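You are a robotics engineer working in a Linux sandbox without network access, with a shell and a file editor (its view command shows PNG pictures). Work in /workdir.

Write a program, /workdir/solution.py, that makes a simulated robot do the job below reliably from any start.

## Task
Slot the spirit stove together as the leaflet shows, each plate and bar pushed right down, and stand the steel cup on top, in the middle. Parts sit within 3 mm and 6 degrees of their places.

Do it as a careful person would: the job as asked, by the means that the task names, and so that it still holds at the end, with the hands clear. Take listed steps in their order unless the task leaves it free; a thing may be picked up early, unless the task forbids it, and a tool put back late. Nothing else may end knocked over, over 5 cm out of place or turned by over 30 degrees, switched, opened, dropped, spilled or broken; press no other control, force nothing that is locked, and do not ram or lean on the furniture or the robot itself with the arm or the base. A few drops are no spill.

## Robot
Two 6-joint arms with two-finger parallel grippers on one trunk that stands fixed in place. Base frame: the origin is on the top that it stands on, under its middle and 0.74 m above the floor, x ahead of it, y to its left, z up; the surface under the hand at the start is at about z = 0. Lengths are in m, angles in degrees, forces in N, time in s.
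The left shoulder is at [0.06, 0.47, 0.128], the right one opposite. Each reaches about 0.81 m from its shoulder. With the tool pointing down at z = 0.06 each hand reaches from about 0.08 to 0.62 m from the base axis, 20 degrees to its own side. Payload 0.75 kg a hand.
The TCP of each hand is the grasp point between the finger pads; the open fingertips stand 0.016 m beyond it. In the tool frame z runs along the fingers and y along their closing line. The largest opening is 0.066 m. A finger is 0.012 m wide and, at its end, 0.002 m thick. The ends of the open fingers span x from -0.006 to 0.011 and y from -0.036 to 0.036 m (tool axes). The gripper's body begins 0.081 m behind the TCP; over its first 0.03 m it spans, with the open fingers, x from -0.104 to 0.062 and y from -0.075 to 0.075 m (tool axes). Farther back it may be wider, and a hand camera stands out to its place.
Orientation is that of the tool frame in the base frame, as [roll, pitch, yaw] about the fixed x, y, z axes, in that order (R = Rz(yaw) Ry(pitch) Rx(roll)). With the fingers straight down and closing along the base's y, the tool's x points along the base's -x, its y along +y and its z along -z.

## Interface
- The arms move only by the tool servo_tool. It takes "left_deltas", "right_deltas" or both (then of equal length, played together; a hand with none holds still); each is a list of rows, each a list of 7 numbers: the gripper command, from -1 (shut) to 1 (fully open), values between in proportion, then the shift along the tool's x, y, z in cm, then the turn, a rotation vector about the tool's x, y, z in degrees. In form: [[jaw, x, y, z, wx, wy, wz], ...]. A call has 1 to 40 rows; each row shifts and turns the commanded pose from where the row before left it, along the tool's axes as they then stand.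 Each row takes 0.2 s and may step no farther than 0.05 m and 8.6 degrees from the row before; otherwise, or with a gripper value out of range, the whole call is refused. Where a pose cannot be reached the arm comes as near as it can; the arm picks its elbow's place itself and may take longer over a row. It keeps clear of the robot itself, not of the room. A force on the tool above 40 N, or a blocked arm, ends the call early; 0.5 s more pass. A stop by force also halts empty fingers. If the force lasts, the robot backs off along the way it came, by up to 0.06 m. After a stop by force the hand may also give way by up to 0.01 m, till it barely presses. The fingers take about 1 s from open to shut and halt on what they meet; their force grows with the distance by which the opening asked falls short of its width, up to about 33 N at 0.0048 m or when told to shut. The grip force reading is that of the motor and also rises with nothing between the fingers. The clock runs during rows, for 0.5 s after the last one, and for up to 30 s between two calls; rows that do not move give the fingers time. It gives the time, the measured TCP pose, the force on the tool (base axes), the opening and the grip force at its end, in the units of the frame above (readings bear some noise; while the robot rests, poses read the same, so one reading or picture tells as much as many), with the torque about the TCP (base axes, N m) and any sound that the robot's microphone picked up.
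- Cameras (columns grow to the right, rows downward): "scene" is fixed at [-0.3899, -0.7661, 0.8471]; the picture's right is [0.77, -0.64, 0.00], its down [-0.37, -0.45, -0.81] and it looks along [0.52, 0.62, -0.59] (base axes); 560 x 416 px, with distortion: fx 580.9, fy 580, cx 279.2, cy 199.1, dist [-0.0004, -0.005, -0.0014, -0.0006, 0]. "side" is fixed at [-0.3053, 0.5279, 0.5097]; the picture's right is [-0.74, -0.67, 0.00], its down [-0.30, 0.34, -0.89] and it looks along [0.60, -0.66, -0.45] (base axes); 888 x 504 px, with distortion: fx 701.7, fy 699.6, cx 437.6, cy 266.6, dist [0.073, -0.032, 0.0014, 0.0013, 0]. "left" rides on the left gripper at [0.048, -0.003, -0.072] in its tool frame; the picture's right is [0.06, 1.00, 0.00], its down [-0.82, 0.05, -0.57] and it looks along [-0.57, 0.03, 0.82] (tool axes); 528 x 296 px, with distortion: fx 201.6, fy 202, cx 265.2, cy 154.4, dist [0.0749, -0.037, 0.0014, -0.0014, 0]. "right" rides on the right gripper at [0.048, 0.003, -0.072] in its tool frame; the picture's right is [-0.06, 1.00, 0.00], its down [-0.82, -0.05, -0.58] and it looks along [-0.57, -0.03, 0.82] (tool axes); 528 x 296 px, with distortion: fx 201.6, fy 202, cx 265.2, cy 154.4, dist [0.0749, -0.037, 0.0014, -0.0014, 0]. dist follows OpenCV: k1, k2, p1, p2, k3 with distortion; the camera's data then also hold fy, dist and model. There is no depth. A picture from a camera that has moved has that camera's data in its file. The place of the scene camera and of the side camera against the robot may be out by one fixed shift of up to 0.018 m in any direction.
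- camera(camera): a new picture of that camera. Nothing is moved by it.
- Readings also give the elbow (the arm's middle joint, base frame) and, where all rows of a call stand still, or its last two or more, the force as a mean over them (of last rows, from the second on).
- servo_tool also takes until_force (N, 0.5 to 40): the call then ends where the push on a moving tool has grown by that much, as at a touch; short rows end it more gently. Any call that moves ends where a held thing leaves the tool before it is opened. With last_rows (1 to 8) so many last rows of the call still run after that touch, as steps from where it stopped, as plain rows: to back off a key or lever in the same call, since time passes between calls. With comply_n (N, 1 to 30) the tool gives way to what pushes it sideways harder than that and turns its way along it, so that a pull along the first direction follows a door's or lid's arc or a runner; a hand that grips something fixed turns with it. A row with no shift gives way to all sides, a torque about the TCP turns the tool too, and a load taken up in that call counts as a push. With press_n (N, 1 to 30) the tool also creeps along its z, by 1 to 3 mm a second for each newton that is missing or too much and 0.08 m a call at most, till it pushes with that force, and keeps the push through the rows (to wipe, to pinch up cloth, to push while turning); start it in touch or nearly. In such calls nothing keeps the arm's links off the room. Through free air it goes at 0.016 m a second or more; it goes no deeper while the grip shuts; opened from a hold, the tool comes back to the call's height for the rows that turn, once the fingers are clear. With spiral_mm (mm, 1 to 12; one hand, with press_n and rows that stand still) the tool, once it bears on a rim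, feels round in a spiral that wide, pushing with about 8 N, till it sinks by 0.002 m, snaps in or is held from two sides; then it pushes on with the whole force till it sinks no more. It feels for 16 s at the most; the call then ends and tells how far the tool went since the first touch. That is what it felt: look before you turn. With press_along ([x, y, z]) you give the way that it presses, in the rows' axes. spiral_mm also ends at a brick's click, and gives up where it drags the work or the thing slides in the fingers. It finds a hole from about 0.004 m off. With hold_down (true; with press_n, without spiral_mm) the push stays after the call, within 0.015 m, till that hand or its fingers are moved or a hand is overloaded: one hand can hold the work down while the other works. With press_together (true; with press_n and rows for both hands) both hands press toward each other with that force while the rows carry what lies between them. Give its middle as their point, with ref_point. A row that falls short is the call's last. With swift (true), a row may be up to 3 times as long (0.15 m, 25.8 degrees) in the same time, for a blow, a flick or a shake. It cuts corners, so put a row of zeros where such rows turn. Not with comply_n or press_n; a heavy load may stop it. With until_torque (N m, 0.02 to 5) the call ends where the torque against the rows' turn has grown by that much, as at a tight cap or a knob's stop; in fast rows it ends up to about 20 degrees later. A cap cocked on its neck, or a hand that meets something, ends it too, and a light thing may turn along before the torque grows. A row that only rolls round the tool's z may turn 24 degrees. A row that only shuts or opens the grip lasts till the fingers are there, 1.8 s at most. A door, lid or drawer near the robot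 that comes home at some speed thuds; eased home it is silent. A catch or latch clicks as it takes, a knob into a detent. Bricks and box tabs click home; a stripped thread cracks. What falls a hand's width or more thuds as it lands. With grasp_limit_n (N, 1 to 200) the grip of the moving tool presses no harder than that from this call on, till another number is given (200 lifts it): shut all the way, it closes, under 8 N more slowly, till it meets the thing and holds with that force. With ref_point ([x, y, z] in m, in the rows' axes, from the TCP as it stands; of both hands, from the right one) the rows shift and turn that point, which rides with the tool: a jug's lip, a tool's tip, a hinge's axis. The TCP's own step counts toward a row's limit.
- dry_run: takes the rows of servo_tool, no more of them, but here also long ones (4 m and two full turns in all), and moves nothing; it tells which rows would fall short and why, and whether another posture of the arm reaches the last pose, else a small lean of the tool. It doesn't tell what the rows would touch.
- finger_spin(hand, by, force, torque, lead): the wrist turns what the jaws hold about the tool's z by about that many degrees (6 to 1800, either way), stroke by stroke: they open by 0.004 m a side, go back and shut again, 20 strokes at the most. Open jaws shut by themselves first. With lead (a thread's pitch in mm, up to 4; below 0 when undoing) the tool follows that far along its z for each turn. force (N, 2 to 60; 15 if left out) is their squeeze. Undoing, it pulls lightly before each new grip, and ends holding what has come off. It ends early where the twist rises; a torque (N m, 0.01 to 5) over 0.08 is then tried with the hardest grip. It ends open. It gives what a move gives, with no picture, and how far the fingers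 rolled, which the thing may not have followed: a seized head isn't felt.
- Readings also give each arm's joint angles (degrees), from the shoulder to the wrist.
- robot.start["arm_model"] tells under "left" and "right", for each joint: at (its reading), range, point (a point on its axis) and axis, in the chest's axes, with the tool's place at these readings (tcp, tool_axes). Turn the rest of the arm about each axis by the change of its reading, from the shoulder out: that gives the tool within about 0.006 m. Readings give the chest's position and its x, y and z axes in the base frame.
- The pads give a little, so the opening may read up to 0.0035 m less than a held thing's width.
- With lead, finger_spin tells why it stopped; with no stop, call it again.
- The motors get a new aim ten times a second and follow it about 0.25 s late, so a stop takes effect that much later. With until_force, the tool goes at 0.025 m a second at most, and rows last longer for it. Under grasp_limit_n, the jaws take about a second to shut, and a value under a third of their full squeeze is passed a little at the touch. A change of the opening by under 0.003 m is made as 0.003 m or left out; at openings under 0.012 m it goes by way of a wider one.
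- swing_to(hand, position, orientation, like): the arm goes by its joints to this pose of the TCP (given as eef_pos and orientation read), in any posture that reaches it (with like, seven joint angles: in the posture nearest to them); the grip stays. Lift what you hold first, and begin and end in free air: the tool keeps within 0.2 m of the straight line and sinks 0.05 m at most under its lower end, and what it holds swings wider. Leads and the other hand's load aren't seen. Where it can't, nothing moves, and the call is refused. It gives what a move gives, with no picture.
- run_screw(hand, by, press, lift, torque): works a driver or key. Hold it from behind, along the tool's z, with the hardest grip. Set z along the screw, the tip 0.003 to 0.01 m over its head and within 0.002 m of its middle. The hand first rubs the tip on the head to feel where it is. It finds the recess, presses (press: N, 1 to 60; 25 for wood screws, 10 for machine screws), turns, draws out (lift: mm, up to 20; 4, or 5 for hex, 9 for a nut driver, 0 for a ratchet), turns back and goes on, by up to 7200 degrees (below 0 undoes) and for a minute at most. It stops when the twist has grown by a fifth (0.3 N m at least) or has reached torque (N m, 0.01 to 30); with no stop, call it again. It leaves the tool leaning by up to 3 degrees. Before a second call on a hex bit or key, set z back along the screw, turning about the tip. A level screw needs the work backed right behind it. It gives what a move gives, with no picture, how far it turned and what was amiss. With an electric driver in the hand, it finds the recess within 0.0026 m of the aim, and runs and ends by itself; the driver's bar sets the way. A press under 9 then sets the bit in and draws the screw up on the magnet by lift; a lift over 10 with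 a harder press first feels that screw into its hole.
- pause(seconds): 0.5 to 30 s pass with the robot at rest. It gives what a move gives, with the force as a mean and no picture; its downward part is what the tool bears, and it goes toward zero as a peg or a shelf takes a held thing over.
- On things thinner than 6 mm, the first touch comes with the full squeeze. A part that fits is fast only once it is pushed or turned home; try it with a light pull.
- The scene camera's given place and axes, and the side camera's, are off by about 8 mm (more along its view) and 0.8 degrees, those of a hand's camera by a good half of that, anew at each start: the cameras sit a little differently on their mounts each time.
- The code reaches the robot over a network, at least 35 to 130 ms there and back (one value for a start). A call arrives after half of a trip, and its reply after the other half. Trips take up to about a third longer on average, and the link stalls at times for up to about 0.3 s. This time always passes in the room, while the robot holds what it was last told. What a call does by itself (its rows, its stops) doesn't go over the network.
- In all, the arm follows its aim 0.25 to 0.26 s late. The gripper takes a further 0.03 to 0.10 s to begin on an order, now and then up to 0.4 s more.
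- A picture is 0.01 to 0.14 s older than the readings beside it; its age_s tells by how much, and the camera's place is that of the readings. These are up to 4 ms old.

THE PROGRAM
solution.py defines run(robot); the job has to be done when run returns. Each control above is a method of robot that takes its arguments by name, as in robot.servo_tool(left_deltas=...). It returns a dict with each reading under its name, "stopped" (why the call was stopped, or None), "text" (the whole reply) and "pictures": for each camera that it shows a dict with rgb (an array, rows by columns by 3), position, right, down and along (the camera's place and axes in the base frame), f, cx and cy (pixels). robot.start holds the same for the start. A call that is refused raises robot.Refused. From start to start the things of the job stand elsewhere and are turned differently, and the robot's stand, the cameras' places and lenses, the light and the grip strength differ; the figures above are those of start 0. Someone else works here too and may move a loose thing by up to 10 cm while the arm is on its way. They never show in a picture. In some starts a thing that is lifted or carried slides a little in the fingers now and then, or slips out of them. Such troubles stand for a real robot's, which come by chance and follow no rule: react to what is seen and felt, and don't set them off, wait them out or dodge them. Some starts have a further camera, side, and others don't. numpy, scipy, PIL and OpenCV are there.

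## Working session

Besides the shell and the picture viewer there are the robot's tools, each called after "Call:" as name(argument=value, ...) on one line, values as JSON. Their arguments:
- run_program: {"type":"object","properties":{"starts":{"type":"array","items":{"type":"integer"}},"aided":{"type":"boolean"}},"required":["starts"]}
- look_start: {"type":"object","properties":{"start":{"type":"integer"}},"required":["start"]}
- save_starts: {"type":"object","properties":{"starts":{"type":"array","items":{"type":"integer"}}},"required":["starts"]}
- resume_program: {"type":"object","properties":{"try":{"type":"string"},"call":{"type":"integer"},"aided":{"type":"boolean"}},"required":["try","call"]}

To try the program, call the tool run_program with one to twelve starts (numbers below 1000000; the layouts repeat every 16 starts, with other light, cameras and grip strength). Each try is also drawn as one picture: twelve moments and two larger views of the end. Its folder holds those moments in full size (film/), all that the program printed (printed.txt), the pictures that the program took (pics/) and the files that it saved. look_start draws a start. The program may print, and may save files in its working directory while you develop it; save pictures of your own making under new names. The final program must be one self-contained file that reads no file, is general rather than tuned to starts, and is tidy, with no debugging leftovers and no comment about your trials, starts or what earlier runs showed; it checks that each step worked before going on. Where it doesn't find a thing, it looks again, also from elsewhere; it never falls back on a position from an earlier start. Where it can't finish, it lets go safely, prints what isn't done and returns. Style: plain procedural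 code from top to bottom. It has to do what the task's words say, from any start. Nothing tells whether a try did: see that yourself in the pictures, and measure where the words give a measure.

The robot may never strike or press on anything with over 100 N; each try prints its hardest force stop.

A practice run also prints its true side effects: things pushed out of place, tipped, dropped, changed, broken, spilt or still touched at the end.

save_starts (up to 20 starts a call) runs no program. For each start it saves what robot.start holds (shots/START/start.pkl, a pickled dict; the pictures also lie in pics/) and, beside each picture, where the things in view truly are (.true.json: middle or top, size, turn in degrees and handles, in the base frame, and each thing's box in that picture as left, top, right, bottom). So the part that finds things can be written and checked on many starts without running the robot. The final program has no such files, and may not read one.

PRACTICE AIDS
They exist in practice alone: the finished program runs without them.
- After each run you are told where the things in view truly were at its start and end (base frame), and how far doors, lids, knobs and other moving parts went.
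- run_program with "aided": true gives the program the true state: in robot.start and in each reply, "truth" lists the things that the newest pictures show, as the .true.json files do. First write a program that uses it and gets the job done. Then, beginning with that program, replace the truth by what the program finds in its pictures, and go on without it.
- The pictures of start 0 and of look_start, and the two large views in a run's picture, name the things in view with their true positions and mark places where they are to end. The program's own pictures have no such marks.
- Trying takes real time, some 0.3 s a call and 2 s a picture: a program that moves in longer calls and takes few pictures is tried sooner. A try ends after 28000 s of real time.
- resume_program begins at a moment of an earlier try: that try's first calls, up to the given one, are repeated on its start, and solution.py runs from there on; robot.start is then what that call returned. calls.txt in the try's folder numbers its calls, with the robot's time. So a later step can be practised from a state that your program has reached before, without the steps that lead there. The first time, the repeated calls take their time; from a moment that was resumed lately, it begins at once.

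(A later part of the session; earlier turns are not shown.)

View /workdir/v/a.png

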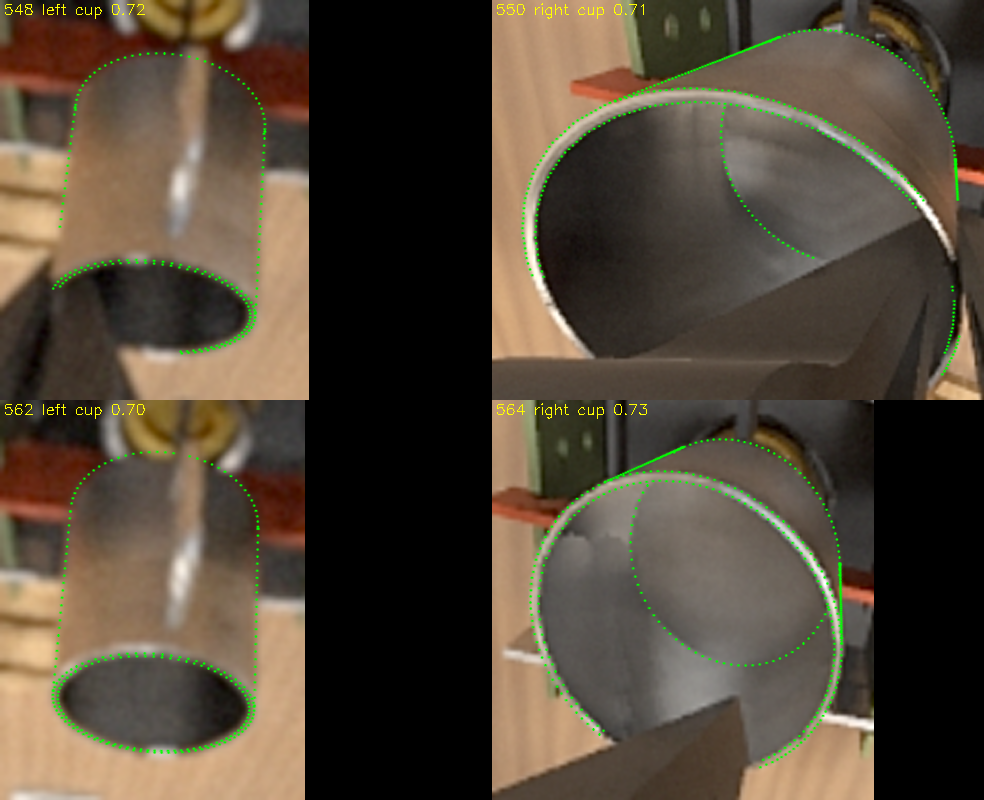

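```bash
cd /workdir && ls && wc -l src/*.py solution.py && cat src/a_*.py src/b_*.py
```

```text
dev
pics
runs
shots
solution.py
src
start0
v
   210 src/a_geometry.py
   179 src/b_belief.py
   350 src/c_vision.py
   279 src/d_motion.py
   127 src/e_plan.py
   412 src/f_job.py
  1633 solution.py
  3190 total
"""Slots the spirit stove together and stands the cup on it.

The hand cameras find the things by colour and measure them by fitting edge models. A Kalman
filter joins these measurements into the places of the things and the errors of the two arms.
One hand carries each part while the other watches it go in. Lengths are in mm, angles in
radians, and poses are 4 x 4 matrices.
"""
import cv2
import numpy as np
from numpy.linalg import inv, norm
from scipy.spatial.transform import Rotation

DEG = np.pi / 180
HANDS = ('left', 'right')
OTHER = {'left': 'right', 'right': 'left'}
LOOSE = ('pan', 'first rack', 'second rack', 'burner', 'flame ring', 'cup')
ARMS = {}
THINGS = {}
STATE = {}


# ---------------------------------------------------------------- poses

def pose(x=0, y=0, z=0, yaw=0, pitch=0):
    c, s, cp, sp = np.cos(yaw), np.sin(yaw), np.cos(pitch), np.sin(pitch)
    return np.array([[c * cp, -s, c * sp, x], [s * cp, c, s * sp, y], [-sp, 0, cp, z], [0, 0, 0, 1]])


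def displaced(twist):
    """The pose for a rotation vector followed by a shift, six numbers in all."""
    T = pose(*twist[3:])
    T[:3, :3] = Rotation.from_rotvec(twist[:3]).as_matrix()
    return T


def yaw_of(T):
    return np.arctan2(T[1, 0], T[0, 0])


def twist_of(T):
    return np.r_[Rotation.from_matrix(T[:3, :3]).as_rotvec(), T[:3, 3]]


def adjoint(T):
    """Turns a small twist in the frame T into one in the frame that T is given in."""
    A = np.zeros((6, 6))
    A[:3, :3] = A[3:, 3:] = T[:3, :3]
    A[3:, :3] = np.cross(T[:3, 3], T[:3, :3].T).T
    return A


def moved(T, points):
    return points @ T[:3, :3].T + T[:3, 3]


def spread(turn, shift):
    """Covariance of a twist from its deviations in degrees and mm."""
    return np.diag(np.r_[np.ones(3) * turn * DEG, np.ones(3) * shift] ** 2)


# ---------------------------------------------------------------- shapes

def grid(xs, ys, zs):
    return np.stack(np.meshgrid(xs, ys, zs), -1).reshape(-1, 3).astype(float)


def around(radius, z, count=40):
    a = np.arange(count) * 2 * np.pi / count
    return np.c_[radius * np.cos(a), radius * np.sin(a), np.full(count, z)]


def loop(points):
    return list(np.stack([points, np.roll(points, -1, 0)], 1))


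def circles(*sizes):
    return [edge for radius, z in sizes for edge in loop(around(radius, z))]


def rectangle(x, y):
    return [(-x, -y), (x, -y), (x, y), (-x, y)]


def prism(outline, axis, low, high):
    a, b = (np.insert(np.array(outline, float), axis, end, 1) for end in (low, high))
    return loop(a) + loop(b) + list(np.stack([a, b], 1))


def make_shape(size, edges, boxes=(), tubes=(), marks=(), turns=2, grey=None):
    """A model: half length, half width and height; edges; solid boxes and tubes (inner and outer radius,
    foot, top); colour marks (colour, weight, points); in how many turns it looks alike; its grey part."""
    return dict(size=np.array(size, float), edges=np.array(edges, float), tubes=tubes, marks=marks, turns=turns,
                boxes=np.sort(np.array(boxes, float).reshape(-1, 2, 3), 1), grey=grey)


def channels(places, half, foot, top):
    """Edges and boxes of the pairs of chamfered rails that a plate stands between."""
    edges, boxes = [], []
    for y in places:
        for s in (-1, 1):
            section = [(1.8, foot), (1.8, top - 2), (3.8, top), (6.9, top), (6.9, foot)]
            edges += prism([(y + s * a, z) for a, z in section], 0, -half, half)
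            boxes += [[(-half, y + s * a, foot), (half, y + s * 6.9, z)] for a, z in section[1:3]]
    return edges, boxes


def pan_shape():
    edges, boxes = channels((-60, 60), 30, 6, 22)
    top = make_shape((0, 0, 0), [], boxes + [[(-71.15, -81.65, 13.7), (71.15, 81.65, 14.3)]])
    edges += prism(rectangle(71, 81.5), 2, 3.8, 14)
    edges += circles((32.8, 6), (32.8, 13), (30.8, 13), (28.7, 11), (28.7, 6))
    for inset, z in ((3, 14), (5, 12), (5, 6)):
        edges += loop(np.insert(rectangle(71 - inset, 81.5 - inset), 2, z, 1))
        for s in (-1, 1):
            boxes += [[(s * 71, -81.5, 4), (s * (71 - inset), 81.5, z)], [(-71, s * 81.5, 4), (71, s * (81.5 - inset), z)]]
    boxes += [[(-71, -81.5, 3.8), (71, 81.5, 6)]]
    along = np.linspace(-1, 1, 5)
    inside = np.r_[grid(along * 65, (-76, 76), 10), grid((-65, 65), along * 76, 10), grid((-40, 40), (-40, 0, 40), 10)]
    outside = np.r_[grid(along * 65, (-90, 90), 10), grid((-80, 80), along * 76, 10)]
    return make_shape((71, 81.5, 16), edges, boxes, [(30.8, 32.8, 5, 13), (28.7, 32.8, 5, 11)],
                      [('dark', 1, inside), ('dark', -1, outside)], grey=top)


def rack_shape():
    edges, boxes = channels((-50, 0, 50), 54.8, 12, 21)
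    return make_shape((55, 70, 21), edges + prism(rectangle(54.8, 69.8), 2, 0, 12), boxes + [[(-55, -70, 0), (55, 70, 12)]])


def plate_shape(half, height, colour, top, bottom, holes=()):
    """A plate 3 mm thick with chamfered cuts (middle, half width, depth) in its top and bottom."""
    def side(cuts):
        points = [(-half, 0)]
        for x, w, d in cuts:
            points += [(x - w - 2, 0), (x - w, 2), (x - w, d), (x + w, d), (x + w, 2), (x + w + 2, 0)]
        return points + [(half, 0)]

    outline = side(bottom) + [(x, height - z) for x, z in side(top)[::-1]]
    edges = prism(outline, 1, -1.5, 1.5)
    edges += [e for x, z in holes for y in (-1.5, 1.5) for e in loop(around(4, y, 10)[:, [0, 2, 1]] + (x, 0, z))]
    xs = sorted({round(x, 2) for x, z in outline})
    boxes = []
        low, high = (np.interp((a + b) / 2, *zip(*side(cuts))) for cuts in (bottom, top))
        boxes.append([(max(a - 0.2, -half), -1.5, low), (min(b + 0.2, half), 1.5, height - high)])
    xs, zs = np.linspace(5 - half, half - 5, 8), (height - 2, height * 0.6)
    marks = [(colour, 1, grid(xs, 0, zs)), (colour, -0.4, grid((-half - 7, half + 7), 0, zs))]
    if colour == 'grey':
        marks = [(colour, 0.5, grid(xs, 0, height)), (colour, -0.25, grid(xs, (-9, 9), height))]
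    if colour == 'dark':
        marks.append((colour, -0.5, grid(xs, (-15, 15), height / 2)))
    return make_shape((half, 1.5, height), edges, boxes, marks=marks)


def make_shapes():
    notch, cross = [(0, 2, 7)], [(0, 2, 13.7)]
    side = plate_shape(65, 76, 'green', [(-50, 2, 38.7), *notch, (50, 2, 38.7)], [],
                       [(x, z) for x in (-28, -14, 14, 28) for z in (32, 56)])
    return {
        'pan': pan_shape(), 'first rack': rack_shape(), 'second rack': rack_shape(),
        'first side plate': side, 'second side plate': side,
        'vent plate': plate_shape(75, 76, 'grey', notch, [(-60, 2, 38.5), (60, 2, 38.5)],
                                  [(x, z) for x in range(-36, 37, 18) for z in (22, 40)]),
        'door plate': plate_shape(75, 76, 'grey', notch, [(-60, 2, 38.5), (0, 28, 42), (60, 2, 38.5)]),
        'long bar': plate_shape(72, 26, 'red', cross, [(-60, 2, 7), (60, 2, 7)]),
        'short bar': plate_shape(62, 26, 'dark', [], [(-50, 2, 7), *cross, (50, 2, 7)]),
        'burner': make_shape((28, 28, 38), circles((28, 0), (28, 27.8), (26, 30), (21, 30), (21, 37), (19.8, 38), (14, 38)),
                             tubes=[(0, 28, 0, 27.8), (0, 21, 30, 37), (0, 26, 27.8, 30), (0, 19.8, 37, 38)], turns=24,
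                             marks=[('gold', 1, np.r_[around(22, 30, 10), around(10, 30, 4)]), ('gold', -1, around(42, 20, 12))]),
        'flame ring': make_shape((25.5, 25.5, 16), circles((25.5, 0), (25.5, 16), (22, 16), (22, 0)),
                                 tubes=[(22, 25.5, 0, 16)], turns=24,
                                 marks=[('grey', 1.5, around(23.7, 16, 24)), ('grey', -0.8, around(15, 16, 10)),
                                        ('grey', -0.8, around(33, 16, 16))]),
        'cup': make_shape((32, 32, 70), circles((32, 0), (32, 70), (30.5, 70), (30.5, 3)),
                          tubes=[(30.5, 32, 0, 70), (0, 32, 0, 3)], turns=24,
                          marks=[('grey', 1, np.r_[around(28, 70, 16), around(12, 70, 4)]), ('grey', -1, around(38, 70, 16))]),
    }


def finger_edges(width):
    """The outline of the two fingertips that the hand's own camera sees, in the tool frame."""
    one = np.array([[(13.2, 9.7, -5.2), (9, 0.8, 15.6)], [(7, 0.03, 15.6), (-1, -0.1, 15.2)],
                    [(-1, -0.1, 15.2), (-10.4, 2.4, -11.2)]]) + (0, width / 2, 0)
    return np.r_[one, one * (1, -1, 1)]


def hand_shape(width):
    """Rough boxes round a gripper, for what it hides from the other hand's camera."""
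    boxes = [[(-66, -78, -135), (64, 78, -78)], [(-106, -35, -150), (40, 35, -78)], [(-40, -40, -230), (40, 40, -130)]]
    for s in (-1, 1):
        for half, thick, z in ((9, 7, 17), (13, 13, 4), (18, 24, -12), (25, 40, -30)):
            boxes.append([(3 - half, s * (width / 2 - 1), -80), (3 + half, s * (width / 2 + thick), z)])
    return make_shape((0, 0, 0), [], boxes)


def hidden(shape, points, eye):
    """Which of the points the solid hides from the eye, all in the solid's frame."""
    d = eye - points
    d = np.where(np.abs(d) < 1e-6, 1e-6, d)
    a = (shape['boxes'][None, :, 0] + 0.15 - points[:, None]) / d[:, None]
    b = (shape['boxes'][None, :, 1] - 0.15 - points[:, None]) / d[:, None]
    out = (np.maximum(np.minimum(a, b).max(2), 0) < np.minimum(np.maximum(a, b).min(2), 1)).any(1)
    for inner, outer, foot, top in shape['tubes']:
        a, b = (foot + 0.15 - points[:, 2]) / d[:, 2], (top - 0.15 - points[:, 2]) / d[:, 2]
        a, b = np.maximum(np.minimum(a, b), 0), np.minimum(np.maximum(a, b), 1)
        nearest = np.clip(-(points[:, :2] * d[:, :2]).sum(1) / (d[:, :2] ** 2).sum(1), a, b)
        at_a, at_b, least = (norm(points[:, :2] + t[:, None] * d[:, :2], axis=1) for t in (a, b, nearest))
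        out |= (a < b) & (least < outer - 0.25) & (np.maximum(at_a, at_b) > inner + 0.15)
    return out


# ---------------------------------------------------------------- arms and what is known of them

AXES = (2, 1, 1, 2, 1, 2)
LEAST = np.array([-150, -98, 24, -110, 14, -167]) * DEG
MOST = np.array([150, 65, 168, 110, 121, 167]) * DEG


def arm_frames(hand, q):
    """The frames of waist, shoulder, elbow, forearm, wrist and tool for the joint angles q."""
    arm = ARMS[hand]
    upper, fore, tool = arm['lengths']
    frames = [pose(*arm['shoulder'], yaw=q[0])]
    for link in (pose(pitch=q[1] + arm['lean']), pose(z=upper, pitch=q[2] - arm['lean']),
                 pose(z=fore, yaw=q[3]), pose(pitch=q[4]), pose(z=tool, yaw=q[5])):
        frames.append(frames[-1] @ link)
    return np.array(frames)


def arm_joints(hand, T):
    """Joint angles for a tool pose, elbow up; the arm comes out straight if it is too far."""
    arm = ARMS[hand]
    upper, fore, tool = arm['lengths']
    w = T[:3, 3] - tool * T[:3, 2] - arm['shoulder']
    bend = np.arccos(np.clip((w @ w - upper ** 2 - fore ** 2) / (2 * upper * fore), -1, 1))
    rise = np.arctan2(np.hypot(w[0], w[1]), w[2]) - np.arctan2(fore * np.sin(bend), upper + fore * np.cos(bend))
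    waist = np.arctan2(w[1], w[0])
    R = pose(yaw=waist, pitch=rise + bend)[:3, :3].T @ T[:3, :3]
    return np.array([waist, rise - arm['lean'], bend + arm['lean'], np.arctan2(R[1, 2], R[0, 2]),
                     np.arccos(np.clip(R[2, 2], -1, 1)), np.arctan2(R[2, 1], -R[2, 0])])


def joint_screws(hand, q):
    """The twist of each joint, and the torque (N m) that the arm's weight puts on it."""
    frames = arm_frames(hand, q)
    axes, at = frames[range(6), :3, AXES], frames[:, :3, 3]
    lumps = np.array([at[2], at[3], 0.55 * at[3] + 0.45 * at[5]])
    levers = np.array([(lumps[first:] - at[j]).sum(0) for j, first in enumerate((0, 0, 1, 2, 2, 2))])
    weight = 0.009 * (axes[:, 1] * levers[:, 0] - axes[:, 0] * levers[:, 1])
    return np.c_[axes, np.cross(at, axes)].T, weight


def joint_errors(hand, q):
    """How far the joints truly stand from their readings: a fixed offset and a sag."""
    error = ARMS[hand]['error']
    return error[:6] + error[6:] * joint_screws(hand, q)[1]


def readings_for(hand, T):
    """The joint readings at which the gripper truly has the pose T."""
    q = arm_joints(hand, T @ inv(THINGS[hand + ' gripper']['pose']))
    return q - joint_errors(hand, q)


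def located(name, joints=None):
    """A thing's pose, and how it changes with the filter's numbers. Things ride on one another."""
    if name is None:
        return np.eye(4), np.zeros((6, len(STATE['cov'])))
    if name in HANDS:
        q = (joints or STATE['joints'])[name]
        screws, weight = joint_screws(name, q)
        change = located(None)[1]
        change[:, ARMS[name]['slot']] = np.c_[screws, screws * weight]
        return arm_frames(name, q + joint_errors(name, q))[-1], change
    thing = THINGS[name]
    T, change = located(thing['on'], joints)
    T = T @ thing['pose']
    change[:, thing['slot']] = adjoint(T)
    return T, change


def where(name, joints=None):
    return located(name, joints)[0]


def middle_of(name):
    return moved(where(name), THINGS[name]['shape']['size'] * (0, 0, 0.5))


def holder_of(name):
    return next((hand for hand in HANDS if THINGS[name]['on'] == hand + ' gripper'), None)


def carried_by(name):
    return [other for other, thing in THINGS.items() if thing['on'] == name and thing['shape']]


def known(name):
    """Whether the thing, or what it rides on, has been found."""
    return name is None or name in HANDS or (THINGS[name]['pose'] is not None and known(THINGS[name]['on']))


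def assign(name, on, T, cov):
    """Notes that a thing has the pose T on another, and forgets what was known of it before."""
    thing = THINGS[name]
    thing.update(on=on, pose=T)
    STATE['cov'][thing['slot']] = STATE['cov'][:, thing['slot']] = 0
    loosen(name, cov)


def loosen(name, cov):
    slot = THINGS[name]['slot']
    STATE['cov'][slot, slot] += cov


def learn(change, pull, info):
    """Kalman update with a measurement of a twist, given in information form."""
    cov = STATE['cov']
    gain = cov @ change.T @ inv(np.eye(6) + info @ change @ cov @ change.T)
    cov = cov - gain @ info @ change @ cov
    STATE['cov'] = (cov + cov.T) / 2
    shift_belief(gain @ pull)


def shift_belief(step):
    for arm in ARMS.values():
        arm['error'] = arm['error'] + step[arm['slot']]
    for thing in THINGS.values():
        if thing['pose'] is not None:
            thing['pose'] = thing['pose'] @ displaced(step[thing['slot']])


def age_belief(joints):
    """What the arm model leaves unexplained at a gripper fades as the posture changes."""
    for hand, arm in ARMS.items():
        gripper = THINGS[hand + ' gripper']
        keep = 0.95 * np.exp(-norm(joints[hand] - arm['posture']) / (40 * DEG))
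        arm['posture'] = joints[hand]
        gripper['pose'] = displaced(twist_of(gripper['pose']) * keep)
        STATE['cov'][gripper['slot']] *= keep
        STATE['cov'][:, gripper['slot']] *= keep
        loosen(hand + ' gripper', spread(0.2, 0.45) * (1 - keep ** 2))


def read_pose(reply, hand):
    T = pose(*np.array(reply[hand + '_eef_pos']) * 1000)
    T[:3, :3] = Rotation.from_euler('xyz', reply[hand + '_orientation'], degrees=True).as_matrix()
    return T


def note(reply):
    """Keeps the readings of a reply."""
    STATE['joints'] = {hand: arm_joints(hand, read_pose(reply, hand)) for hand in HANDS}
    for hand, arm in ARMS.items():
        arm.update(width=reply[hand + '_width'] * 1000, push=reply[hand + '_force'][2])
    return reply


def set_up(robot):
    start = robot.start
    shapes = make_shapes()
    names = list(shapes) + [hand + part for hand in HANDS for part in (' gripper', ' camera')]
    STATE.update(robot=robot, cov=np.zeros((24 + 6 * len(names),) * 2), missing=[], upset=False,
                 handle=np.zeros(120), extent=np.array([445, 330, 300]))
    for i, name in enumerate(names):
        THINGS[name] = dict(shape=shapes.get(name), on=None, pose=None, sides=[], slot=slice(24 + 6 * i, 30 + 6 * i))
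    for i, hand in enumerate(HANDS):
        model = start['arm_model'][hand]
        chain = np.array([model['point'][1], model['point'][3], model['point'][5], model['tcp']]) * 1000
        links = np.diff(chain, axis=0)
        outward = np.cross(model['axis'][1], (0, 0, 1))
        slot = slice(12 * i, 12 * i + 12)
        ARMS[hand] = dict(shoulder=chain[0] + np.array(start['chest position']) * 1000, lengths=norm(links, axis=1),
                          lean=np.arctan2(links[0] @ outward, links[0, 2]) - model['at'][1] * DEG, slot=slot,
                          error=np.zeros(12), way=np.zeros(6), lag=np.zeros(3), opening=66, posture=np.zeros(6))
        STATE['cov'][slot, slot] = np.diag((np.array([1, 1, 1, 2.2, 2.2, 2.2, 0, 0.2, 0.3, 1.5, 1.5, 0]) * DEG) ** 2)
        picture = start['pictures'][hand]
        u, _, v = np.linalg.svd(np.c_[picture['right'], picture['down'], picture['along']])
        camera = pose(*np.array(picture['position']) * 1000)
        camera[:3, :3] = u @ v
        assign(hand + ' gripper', hand, np.eye(4), spread(0.2, 0.45))
        assign(hand + ' camera', hand + ' gripper', inv(read_pose(start, hand)) @ camera, spread(0.45, np.array([3, 3, 6])))
    for rack, parts in (('first rack', ('long bar', 'first side plate', 'vent plate')),
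                        ('second rack', ('short bar', 'door plate', 'second side plate'))):
        for part, y in zip(parts, (-50, 0, 50)):
            THINGS[part]['home'] = rack, pose(0, y, 12)
            assign(part, rack, pose(0, y, 12), spread(np.array([0.4, 0.1, 0.15]), np.array([0.7, 0.2, 0.1])))
    note(start)
```

```bash
cd /workdir && cat src/d_*.py src/e_*.py
```

```text
# ---------------------------------------------------------------- keeping clear

def hand_balls(opening):
    """Balls (x, y, z, radius) that fill a gripper, in the tool frame; the fingers' come first."""
    balls = [(x, s * (opening / 2 + y), z, r) for s in (-1, 1)
             for x, y, z, r in ((4, 1, 11, 5), (3, 4, 0, 9), (2, 9, -18, 15), (0, 15, -42, 22), (0, 15, -66, 25))]
    balls += [(x, y, -102, 25) for x in (-82, -40, 0, 40) for y in (-53, -18, 18, 53)]
    balls += [(x, y, -135, 32) for x in (-76, -25, 25) for y in (-30, 30)]
    return np.array(balls + [(48, 0, -78, 16), (0, 0, -170, 42), (0, 0, -205, 42)], float)


def arm_balls(hand, q, opening, load=None):
    """Balls that fill the gripper, its load (name and pose in the gripper) and the arm's links."""
    frames = arm_frames(hand, q + ARMS[hand]['error'][:6])
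    balls = hand_balls(opening)
    if load:
        x, y, z = THINGS[load[0]]['shape']['size']
        points = moved(load[1], grid(np.linspace(-x, x, 7), (-y, y), (0, z / 2, z)))
        balls = np.r_[balls, np.c_[points, np.zeros(len(points))]]
    balls[:, :3] = moved(frames[5], balls[:, :3])
    links = np.r_[np.linspace(frames[3, :3, 3], frames[2, :3, 3], 7), np.linspace(frames[2, :3, 3], frames[1, :3, 3], 5)]
    return np.r_[balls, np.c_[links, np.full(len(links), 42)]]


def load_of(hand):
    return next(((name, THINGS[name]['pose']) for name in carried_by(hand + ' gripper')), None)


def surroundings(ignore=()):
    """Boxes to keep clear of: the things, the table, the robot's post, and the room behind and beside the job."""
    boxes = [(pose(z=-100), (2000, 2000, 100)), (pose(x=-50), (100, 50, 130)), (pose(x=-125), (150, 30, 800))]
    places = []
    for name, thing in THINGS.items():
        if thing['shape'] and known(name) and not holder_of(name):
            T, (x, y, z) = where(name), thing['shape']['size']
            places.append(T[:2, 3])
            if name not in ignore:
                boxes.append((T @ pose(z=z / 2), (x, y, z / 2)))
    if known('cup') and THINGS['cup']['on'] is None and 'cup' not in ignore:
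        boxes.append((pose(*where('cup')[:2, 3], 40, handle_direction()) @ pose(x=46), (14, 4, 25)))
    if places:
        STATE['extent'] = np.maximum(STATE['extent'], np.max([(x, y, -y) for x, y in places], axis=0))
    far, left, right = STATE['extent']
    boxes.append((pose(far + 25, pitch=20 * DEG) @ pose(x=100), (100, 2000, 290)))
    boxes += [(pose(400, y), (200, 150, 170)) for y in (left + 280, -right - 280)]
    return np.array([inv(T) for T, _ in boxes]), np.array([half for _, half in boxes], float)


def gap_to_boxes(balls, boxes):
    back, half = boxes
    local = balls[:, :3] @ back[:, :3, :3].transpose(0, 2, 1) + back[:, None, :3, 3]
    return (norm(np.maximum(np.abs(local) - half[:, None], 0), axis=2) - balls[:, 3]).min()


def gap_between(balls, others):
    return (norm(balls[:, None, :3] - others[:, :3], axis=2) - balls[:, 3:] - others[:, 3]).min()


def present_balls(hand):
    return arm_balls(hand, STATE['joints'][hand], ARMS[hand]['width'], load_of(hand))


def in_range(q):
    return bool(np.all(q > LEAST) and np.all(q < MOST))


# ---------------------------------------------------------------- moving

PLAY = np.array([0.06, 0.75, 0.36, 0.15, 0.2, 0.13]) * DEG
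PARKED = {hand: np.array([s * -10, -32, 108, 0, 95, 0]) * DEG for hand, s in (('left', 1), ('right', -1))}


class Setback(Exception):
    """A step did not work out and has to be planned anew."""


def holds(hand, name):
    thickness = {'burner': 56, 'flame ring': 51, 'cup': 4}.get(name, 3)
    return max(thickness - 4, 0.6) < ARMS[hand]['width'] < thickness + 2.5


def play_rows(hand, rows, **options):
    """Sends rows to one hand. It is a setback if a plain move ends early or a held thing is gone."""
    robot, arm = STATE['robot'], ARMS[hand]
    for i in range(0, len(rows), 40):
        part = [[arm['opening'] / 33 - 1] + [float(v) for v in row] for row in rows[i:i + 40]]
        try:
            reply = note(robot.servo_tool(**{hand + '_deltas': part}, **options))
        except robot.Refused as refusal:
            raise Setback(f'a move of the {hand} arm was refused ({refusal})')
        if reply['stopped']:
            arm.update(way=np.zeros(6), lag=np.zeros(3))
        for holder in HANDS:
            if load_of(holder) and ARMS[holder]['opening'] == 0 and not holds(holder, load_of(holder)[0]):
                raise Setback(f'the {load_of(holder)[0]} has slipped from the {holder} hand')
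        if reply['stopped'] and not options:
            raise Setback(f"the {hand} arm {reply['stopped']}")


def follow(hand, path):
    """Leads the arm from where it is through these joint readings. A joint that turns round
    first gets the extra that its friction swallows."""
    arm, q = ARMS[hand], STATE['joints'][hand]
    T = arm_frames(hand, q + PLAY * arm['way'])[-1]
    turned_at, rows = q, []
    for q in path:
        decided = np.abs(q - turned_at) > 0.6 * PLAY
        arm['way'] = np.where(decided, np.sign(q - turned_at), arm['way'])
        turned_at = np.where(decided, q, turned_at)
        step = twist_of(inv(T) @ arm_frames(hand, q + PLAY * arm['way'])[-1])
        count = int(max(norm(step[:3]) / (8.3 * DEG), norm(step[3:]) / 45)) + 1
        for k in range(count):
            shift = displaced(step * k / count)[:3, :3].T @ step[3:]
            rows.append(np.r_[shift / 10, step[:3] / DEG] / count)
        T = T @ displaced(step)
    arm['lag'] = np.zeros(3)
    play_rows(hand, rows)


def steer(hand, goal, pace=12):
    """Moves the gripper straight to a true pose, by so many mm a row."""
    start = where(hand + ' gripper')
    step = twist_of(inv(start) @ goal)
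    count = int(norm(step[3:]) / pace) + 1
    path = [readings_for(hand, start @ displaced(step * (k + 1) / count)) for k in range(count)]
    if not all(np.all(q > LEAST - 6 * DEG) and np.all(q < MOST + 4 * DEG) for q in path):
        raise Setback(f'the {hand} arm does not reach')
    follow(hand, path)


def nudge(hand, shift, pace=6):
    """Shifts the gripper without turning it, which the joints follow far more finely.
    What is left over sideways still comes with the next moves, and is noted as lag."""
    arm, q, start = ARMS[hand], STATE['joints'][hand], where(hand + ' gripper')
    goal = pose(*shift) @ start
    aim = readings_for(hand, goal)
    step = (arm_frames(hand, aim) - arm_frames(hand, q))[-1, :3, 3] @ arm_frames(hand, q + PLAY * arm['way'])[-1, :3, :3]
    count = int(norm(step) / pace) + 1
    arm['way'] = np.clip(arm['way'] + (aim - q) / PLAY, -1, 1)
    play_rows(hand, [np.r_[step / 10 / count, 0, 0, 0]] * count)
    arm['lag'] = (arm['lag'] + (goal - where(hand + ' gripper'))[:3, 3]) * (0.65, 0.65, 0)


def bring(hand, goal, point, slant):
    """Takes a point of the gripper to where it is in the goal pose. Turns only if off by more than slant degrees."""
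    start = where(hand + ' gripper')
    if norm(twist_of(inv(start) @ goal)[:3]) > slant * DEG:
        steer(hand, goal, 8)
    else:
        nudge(hand, moved(goal - start, point) - ARMS[hand]['lag'])


def lift(hand, height):
    """Draws the gripper straight up, gently at first."""
    start = where(hand + ' gripper')
    for step in [step for step in (5, 15, 45) if step < height - 15] + [height]:
        steer(hand, raised(start, step), 9)


def set_jaws(hand, opening):
    ARMS[hand]['opening'] = opening
    play_rows(hand, [np.zeros(6)])


def raised(T, height):
    return pose(z=height) @ T


def lifted_posture(hand, q, angle):
    """The posture with the upper arm swung back by an angle and the tool turned as before."""
    T = arm_frames(hand, q)[-1]
    wrist = arm_frames(hand, q - np.eye(6)[1] * angle)[3, :3, 3]
    T[:3, 3] = wrist + T[:3, 2] * ARMS[hand]['lengths'][2]
    return np.clip(arm_joints(hand, T), LEAST, MOST)


def route(hand, goal):
    """A smooth way through the air to these joint readings, or None if there is none."""
    start = STATE['joints'][hand]
    boxes, other = surroundings(), present_balls(OTHER[hand])
    opening, load = max(ARMS[hand]['opening'], ARMS[hand]['width']), load_of(hand)

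    def gap(q):
        balls = arm_balls(hand, q, opening, load)
        return min(gap_to_boxes(balls, boxes), gap_between(balls, other) - 10)

    ends = gap(start), gap(goal)
    for first, last, *via in ((0, 0), (0, 8), (8, 8), (0, 16), (16, 16), (26, 26), (16, 16, PARKED[hand])):
        stops = [start, lifted_posture(hand, start, first * DEG), *via, lifted_posture(hand, goal, last * DEG), goal]
        fine = np.concatenate([np.linspace(a, b, 30) for a, b in zip(stops, stops[1:])])
        tools = np.array([arm_frames(hand, q)[-1] for q in fine])
        shifts = norm(np.diff(tools[:, :3, 3], axis=0), axis=1)
        turns = norm(np.diff(tools[:, :3, :3], axis=0), axis=(1, 2)) / np.sqrt(2)
        rows = np.r_[0, np.cumsum(np.maximum(shifts / 36, turns / (7.8 * DEG)) + 1e-6)]
        count = int(rows[-1]) + 3
        ease = np.cumsum(np.minimum(np.minimum(np.arange(count) + 1, count - np.arange(count)), 3))
        path = np.array([np.interp(ease / ease[-1] * rows[-1], rows, joint) for joint in fine.T]).T
        at = np.array([arm_frames(hand, q)[-1, :3, 3] for q in path])
        needed = np.minimum(22, np.minimum(ends[0] + 0.2 * norm(at - tools[0, :3, 3], axis=1),
                                           ends[1] + 0.2 * norm(at - tools[-1, :3, 3], axis=1)) - 3)
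        if all(gap(q) >= need for q, need in zip(path, needed)):
            return path
    return None


def travel(hand, goal):
    """Goes through the air to these joint readings; the other arm makes room if it must."""
    path = route(hand, goal)
    if path is None or gap_between(arm_balls(hand, goal, 66, load_of(hand)), present_balls(OTHER[hand])) < 15:
        away = route(OTHER[hand], PARKED[OTHER[hand]])
        if away is not None:
            follow(OTHER[hand], away)
        path = route(hand, goal)
    if path is None:
        raise Setback(f'no free way for the {hand} arm')
    follow(hand, path)


def park(hand):
    if np.abs(STATE['joints'][hand] - PARKED[hand]).max() > 5 * DEG:
        travel(hand, PARKED[hand])


def look(hand):
    """Lets the arms come to rest and takes a picture with this hand's camera."""
    robot = STATE['robot']
    note(robot.pause(seconds=0.5))
    shot = make_shot(hand, robot.camera(camera=hand)['pictures'][hand])
    age_belief(shot['joints'])
    return shot


def camera_pose(hand, target, azimuth, steepness, distance):
    """The gripper pose that puts the target in the free part of its camera's picture."""
    ray = pose(yaw=azimuth, pitch=steepness)[:3, 0]
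    T = pose(*(target - distance * ray), azimuth, steepness + 110 * DEG)
    return T @ pose(*-THINGS[hand + ' camera']['pose'][:3, 3])


def strain(q):
    """The cost of a posture: a straight arm and joints near their ends position badly."""
    _, _, elbow, forearm, wrist, roll = np.abs(q) / DEG
    return (max(50 - elbow, 0) / 12 + max(30 - wrist, 0) / 12 + max(wrist - 108, 0) / 10
            + max(forearm - 50, 0) / 50 + max(roll - 145, 0) / 15 + roll / 400)


def length_in_view(hand, q, name):
    """How many pixels of a thing's edges the hand's camera would see from a posture."""
    shot = dict(ARMS[hand]['lens'], joints={**STATE['joints'], hand: q}, widths={h: ARMS[h]['width'] for h in HANDS})
    solids = solids_in(shot)
    return edge_samples(shot, *solids[name], solids.values(), 8)[3].sum()


def go_and_watch(hands, name, steepness=35, distance=190, below=0):
    """Brings one of these hands to where its camera sees a thing well, and so far below it too:
    aslant to a plate, and from another side than the last times. Gives the hand."""
    thing, boxes, views, free = THINGS[name], surroundings(), [], []
    T, target = where(name), middle_of(name) - (0, 0, below)
    for hand in hands:
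        for azimuth, steep, far in grid(np.arange(0, 360, 12) * DEG, (25, 35, 45, 55, 70), (190, 230, 280, 340)):
            q = readings_for(hand, camera_pose(hand, target, azimuth, steep * DEG, far))
            if in_range(q):
                slant = 0 if name in LOOSE else np.arcsin(abs(np.sin(azimuth - yaw_of(T)))) / DEG - 42
                views.append((abs(far - distance) / 90 + abs(steep - steepness) / 25 + (slant / 28) ** 2 + strain(q)
                              + norm(q - STATE['joints'][hand]) / 4
                              + sum(3 * (np.cos(azimuth - side) > 0.88) for side in thing['sides'][-2:]), hand, azimuth, far, q))
    for cost, hand, azimuth, far, q in sorted(views, key=lambda view: view[0]):
        balls = arm_balls(hand, q, 66)
        if len(free) < 60 and gap_to_boxes(balls, boxes) > 25 and gap_between(balls, present_balls(OTHER[hand])) > 45:
            free.append((cost - 2 * np.log(length_in_view(hand, q, name) * far + 1), hand, azimuth, q))
    for _, hand, azimuth, q in sorted(free, key=lambda view: view[0]):
        if route(hand, q) is not None:
            thing['sides'].append(azimuth)
            ARMS[hand]['opening'] = 66
            travel(hand, q)
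            return hand
    raise Setback(f'no place to look at the {name} from')


# ---------------------------------------------------------------- planning grips

PINCH = np.array([4, 0, 15.5])
ENTRY = {'burner': 7, 'flame ring': 8, 'first side plate': 16, 'second side plate': 16, 'vent plate': 76,
         'door plate': 76, 'long bar': 14, 'short bar': 26, 'cup': 0}
RESTS_ON = {'flame ring': ('burner',)}


def is_round(name):
    return THINGS[name]['shape']['turns'] > 2


def opening_for(name):
    return 66 if name in ('burner', 'flame ring') else 26


def alike(name, T):
    """All poses in which the thing looks as it does in T."""
    turns = THINGS[name]['shape']['turns']
    return [T @ pose(yaw=2 * np.pi * k / turns) for k in range(turns)]


def grips(name):
    """(cost, gripper pose in the thing's frame) for the ways to hold it."""
    half, _, height = THINGS[name]['shape']['size']
    if name == 'cup':
        spots = [(0, y, 50) for y in (-31.2, 31.2)]
    elif is_round(name):
        spots = [(0, 0, 16 if name == 'burner' else 5)]
    elif height > 30:
        spots = [(s * x, 0, 57) for x in (0, 20, 35, 52) if x < half - 20 for s in (-1, 1)[:1 + (x > 0)]]
    else:
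        spots = [(s * x, 0, 13.5) for x in (19, 30, 40) for s in (-1, 1)]
    tilts = (0, 15, 28, 40) if is_round(name) else (0, -12, 12, -22, 22, -32, 32)
    return [(abs(x) / 50 + (tilt / 25) ** 2,
             pose(x, y, z + abs(tilt) / 15, pitch=(180 - tilt) * DEG) @ pose(*-PINCH)) for x, y, z in spots for tilt in tilts]


def effort(hand, name, T, rise, boxes):
    """The cost of having the gripper at T and that much above it; infinite if it cannot be."""
    low, high = (arm_joints(hand, at) - ARMS[hand]['error'][:6] for at in (T, raised(T, rise)))
    if not (in_range(low) and in_range(high)) or np.abs(high - low).max() > 60 * DEG:
        return np.inf
    if gap_to_boxes(arm_balls(hand, low, opening_for(name)), boxes) < 1:
        return np.inf
    return max(strain(low), strain(high))


def best_pose(hand, name, poses, grip, rise, boxes):
    """(cost, pose) for the one of a thing's like poses that suits the grip best."""
    return min(((effort(hand, name, T @ grip, rise, boxes), T) for T in poses), key=lambda entry: entry[0])


def pick_up_poses(name, grip):
    poses = alike(name, where(name))
    if name == 'cup':
        handle = pose(yaw=handle_direction())[:3, 0]
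        poses = [T for T in poses if (T[:3, :3] @ moved(grip, PINCH)) @ handle < 18]
    return poses


def room_for_two(giving, taking):
    """Whether two grippers in these poses keep apart."""
    a, b = hand_balls(10), hand_balls(26)
    a[:, :3], b[:, :3] = moved(giving, a[:, :3]), moved(taking, b[:, :3])
    return gap_between(a, b) > 14


def rise_for(name, base):
    """How far a thing has to be above its place on a base to be well clear of it."""
    return ENTRY[name] + 35 if base == 'pan' else 50


def plan(name, seat):
    """The cheapest way to bring a thing to its seat: who takes it, how, and who sets it down."""
    boxes, holder = surroundings((name,) + RESTS_ON.get(name, ())), holder_of(name)
    takes, sets, ways = [], [], []
    choices = [(hand, cost, grip) for hand in HANDS if hand != holder for cost, grip in grips(name)]
    if holder:
        choices.append((holder, 0, inv(THINGS[name]['pose'])))
        takes.append((0, holder, choices[-1][2], None))
    for hand, cost, grip in choices:
        sets.append((cost / 2 + best_pose(hand, name, alike(name, seat), grip, rise_for(name, 'pan'), boxes)[0], hand, grip))
        if not holder:
            take, start = best_pose(hand, name, pick_up_poses(name, grip), grip, rise_for(name, THINGS[name]['on']), boxes)
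            takes.append((cost / 2 + take, hand, grip, start))
    for take, taker, grip, start in takes:
        for put, setter, next_grip in sets:
            if take + put < np.inf and (taker != setter or next_grip is grip):
                ways.append(dict(cost=take + put + 4 * (taker != setter), taker=taker, grip=grip, start=start, setter=setter,
                                 next_grip=next_grip if is_round(name) else pose(yaw=np.pi) @ next_grip))
    for way in sorted(ways, key=lambda way: way['cost']):
        if way['taker'] == way['setter'] or is_round(name) or room_for_two(way['grip'], way['next_grip']):
            return way
    return dict(cost=np.inf)


def meeting_place(giver, name, next_grip):
    """Joint readings for the giver at which the other hand can take the plate from it."""
    taker, held, boxes, options = OTHER[giver], THINGS[name]['pose'], surroundings(), []
    for x, y, z in grid((200, 250, 300, 350), (-80, 0, 80), (170, 220)):
        for yaw in np.arange(0, 360, 15) * DEG:
            T = pose(x, y, z - THINGS[name]['shape']['size'][2], yaw)
            give, leave = (readings_for(giver, T @ inv(held) @ pose(z=-back)) for back in (0, 55))
            take, wait = (readings_for(taker, T @ next_grip @ pose(z=-back)) for back in (0, 70))
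            postures = np.array([give, take, leave, wait])
            if in_range(postures) and np.abs(postures[:2] - postures[2:]).max() < 60 * DEG:
                options.append((sum(map(strain, postures)) + norm(give - STATE['joints'][giver]) / 5, give, take))
    for _, give, take in sorted(options, key=lambda option: option[0]):
        a, b = arm_balls(giver, give, 10, (name, held)), arm_balls(taker, take, 26)
        if min(gap_to_boxes(a, boxes), gap_to_boxes(b, boxes)) > 25 and gap_between(arm_balls(giver, give, 10), b) > 8:
            return give
    raise Setback(f'the hands find no place to pass the {name}')


def free_spot(hand, name):
    """A clear place on the table for the held thing, as near to both arms as can be."""
    boxes, spots = surroundings(), []
    for x, y, _ in grid(range(140, 440, 20), range(-300, 401, 20), 0):
        if gap_to_boxes(np.array([[x, y, 0, THINGS[name]['shape']['size'][0]]]), (boxes[0][1:], boxes[1][1:])) > 30:
            spots.append((max(norm(arm['shoulder'][:2] - (x, y)) for arm in ARMS.values()), pose(x, y)))
    for _, spot in sorted(spots, key=lambda entry: entry[0]):
        if best_pose(hand, name, alike(name, spot), inv(THINGS[name]['pose']), 50, boxes)[0] < np.inf:
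            return spot
    raise Setback(f'no room to put the {name} down')
```

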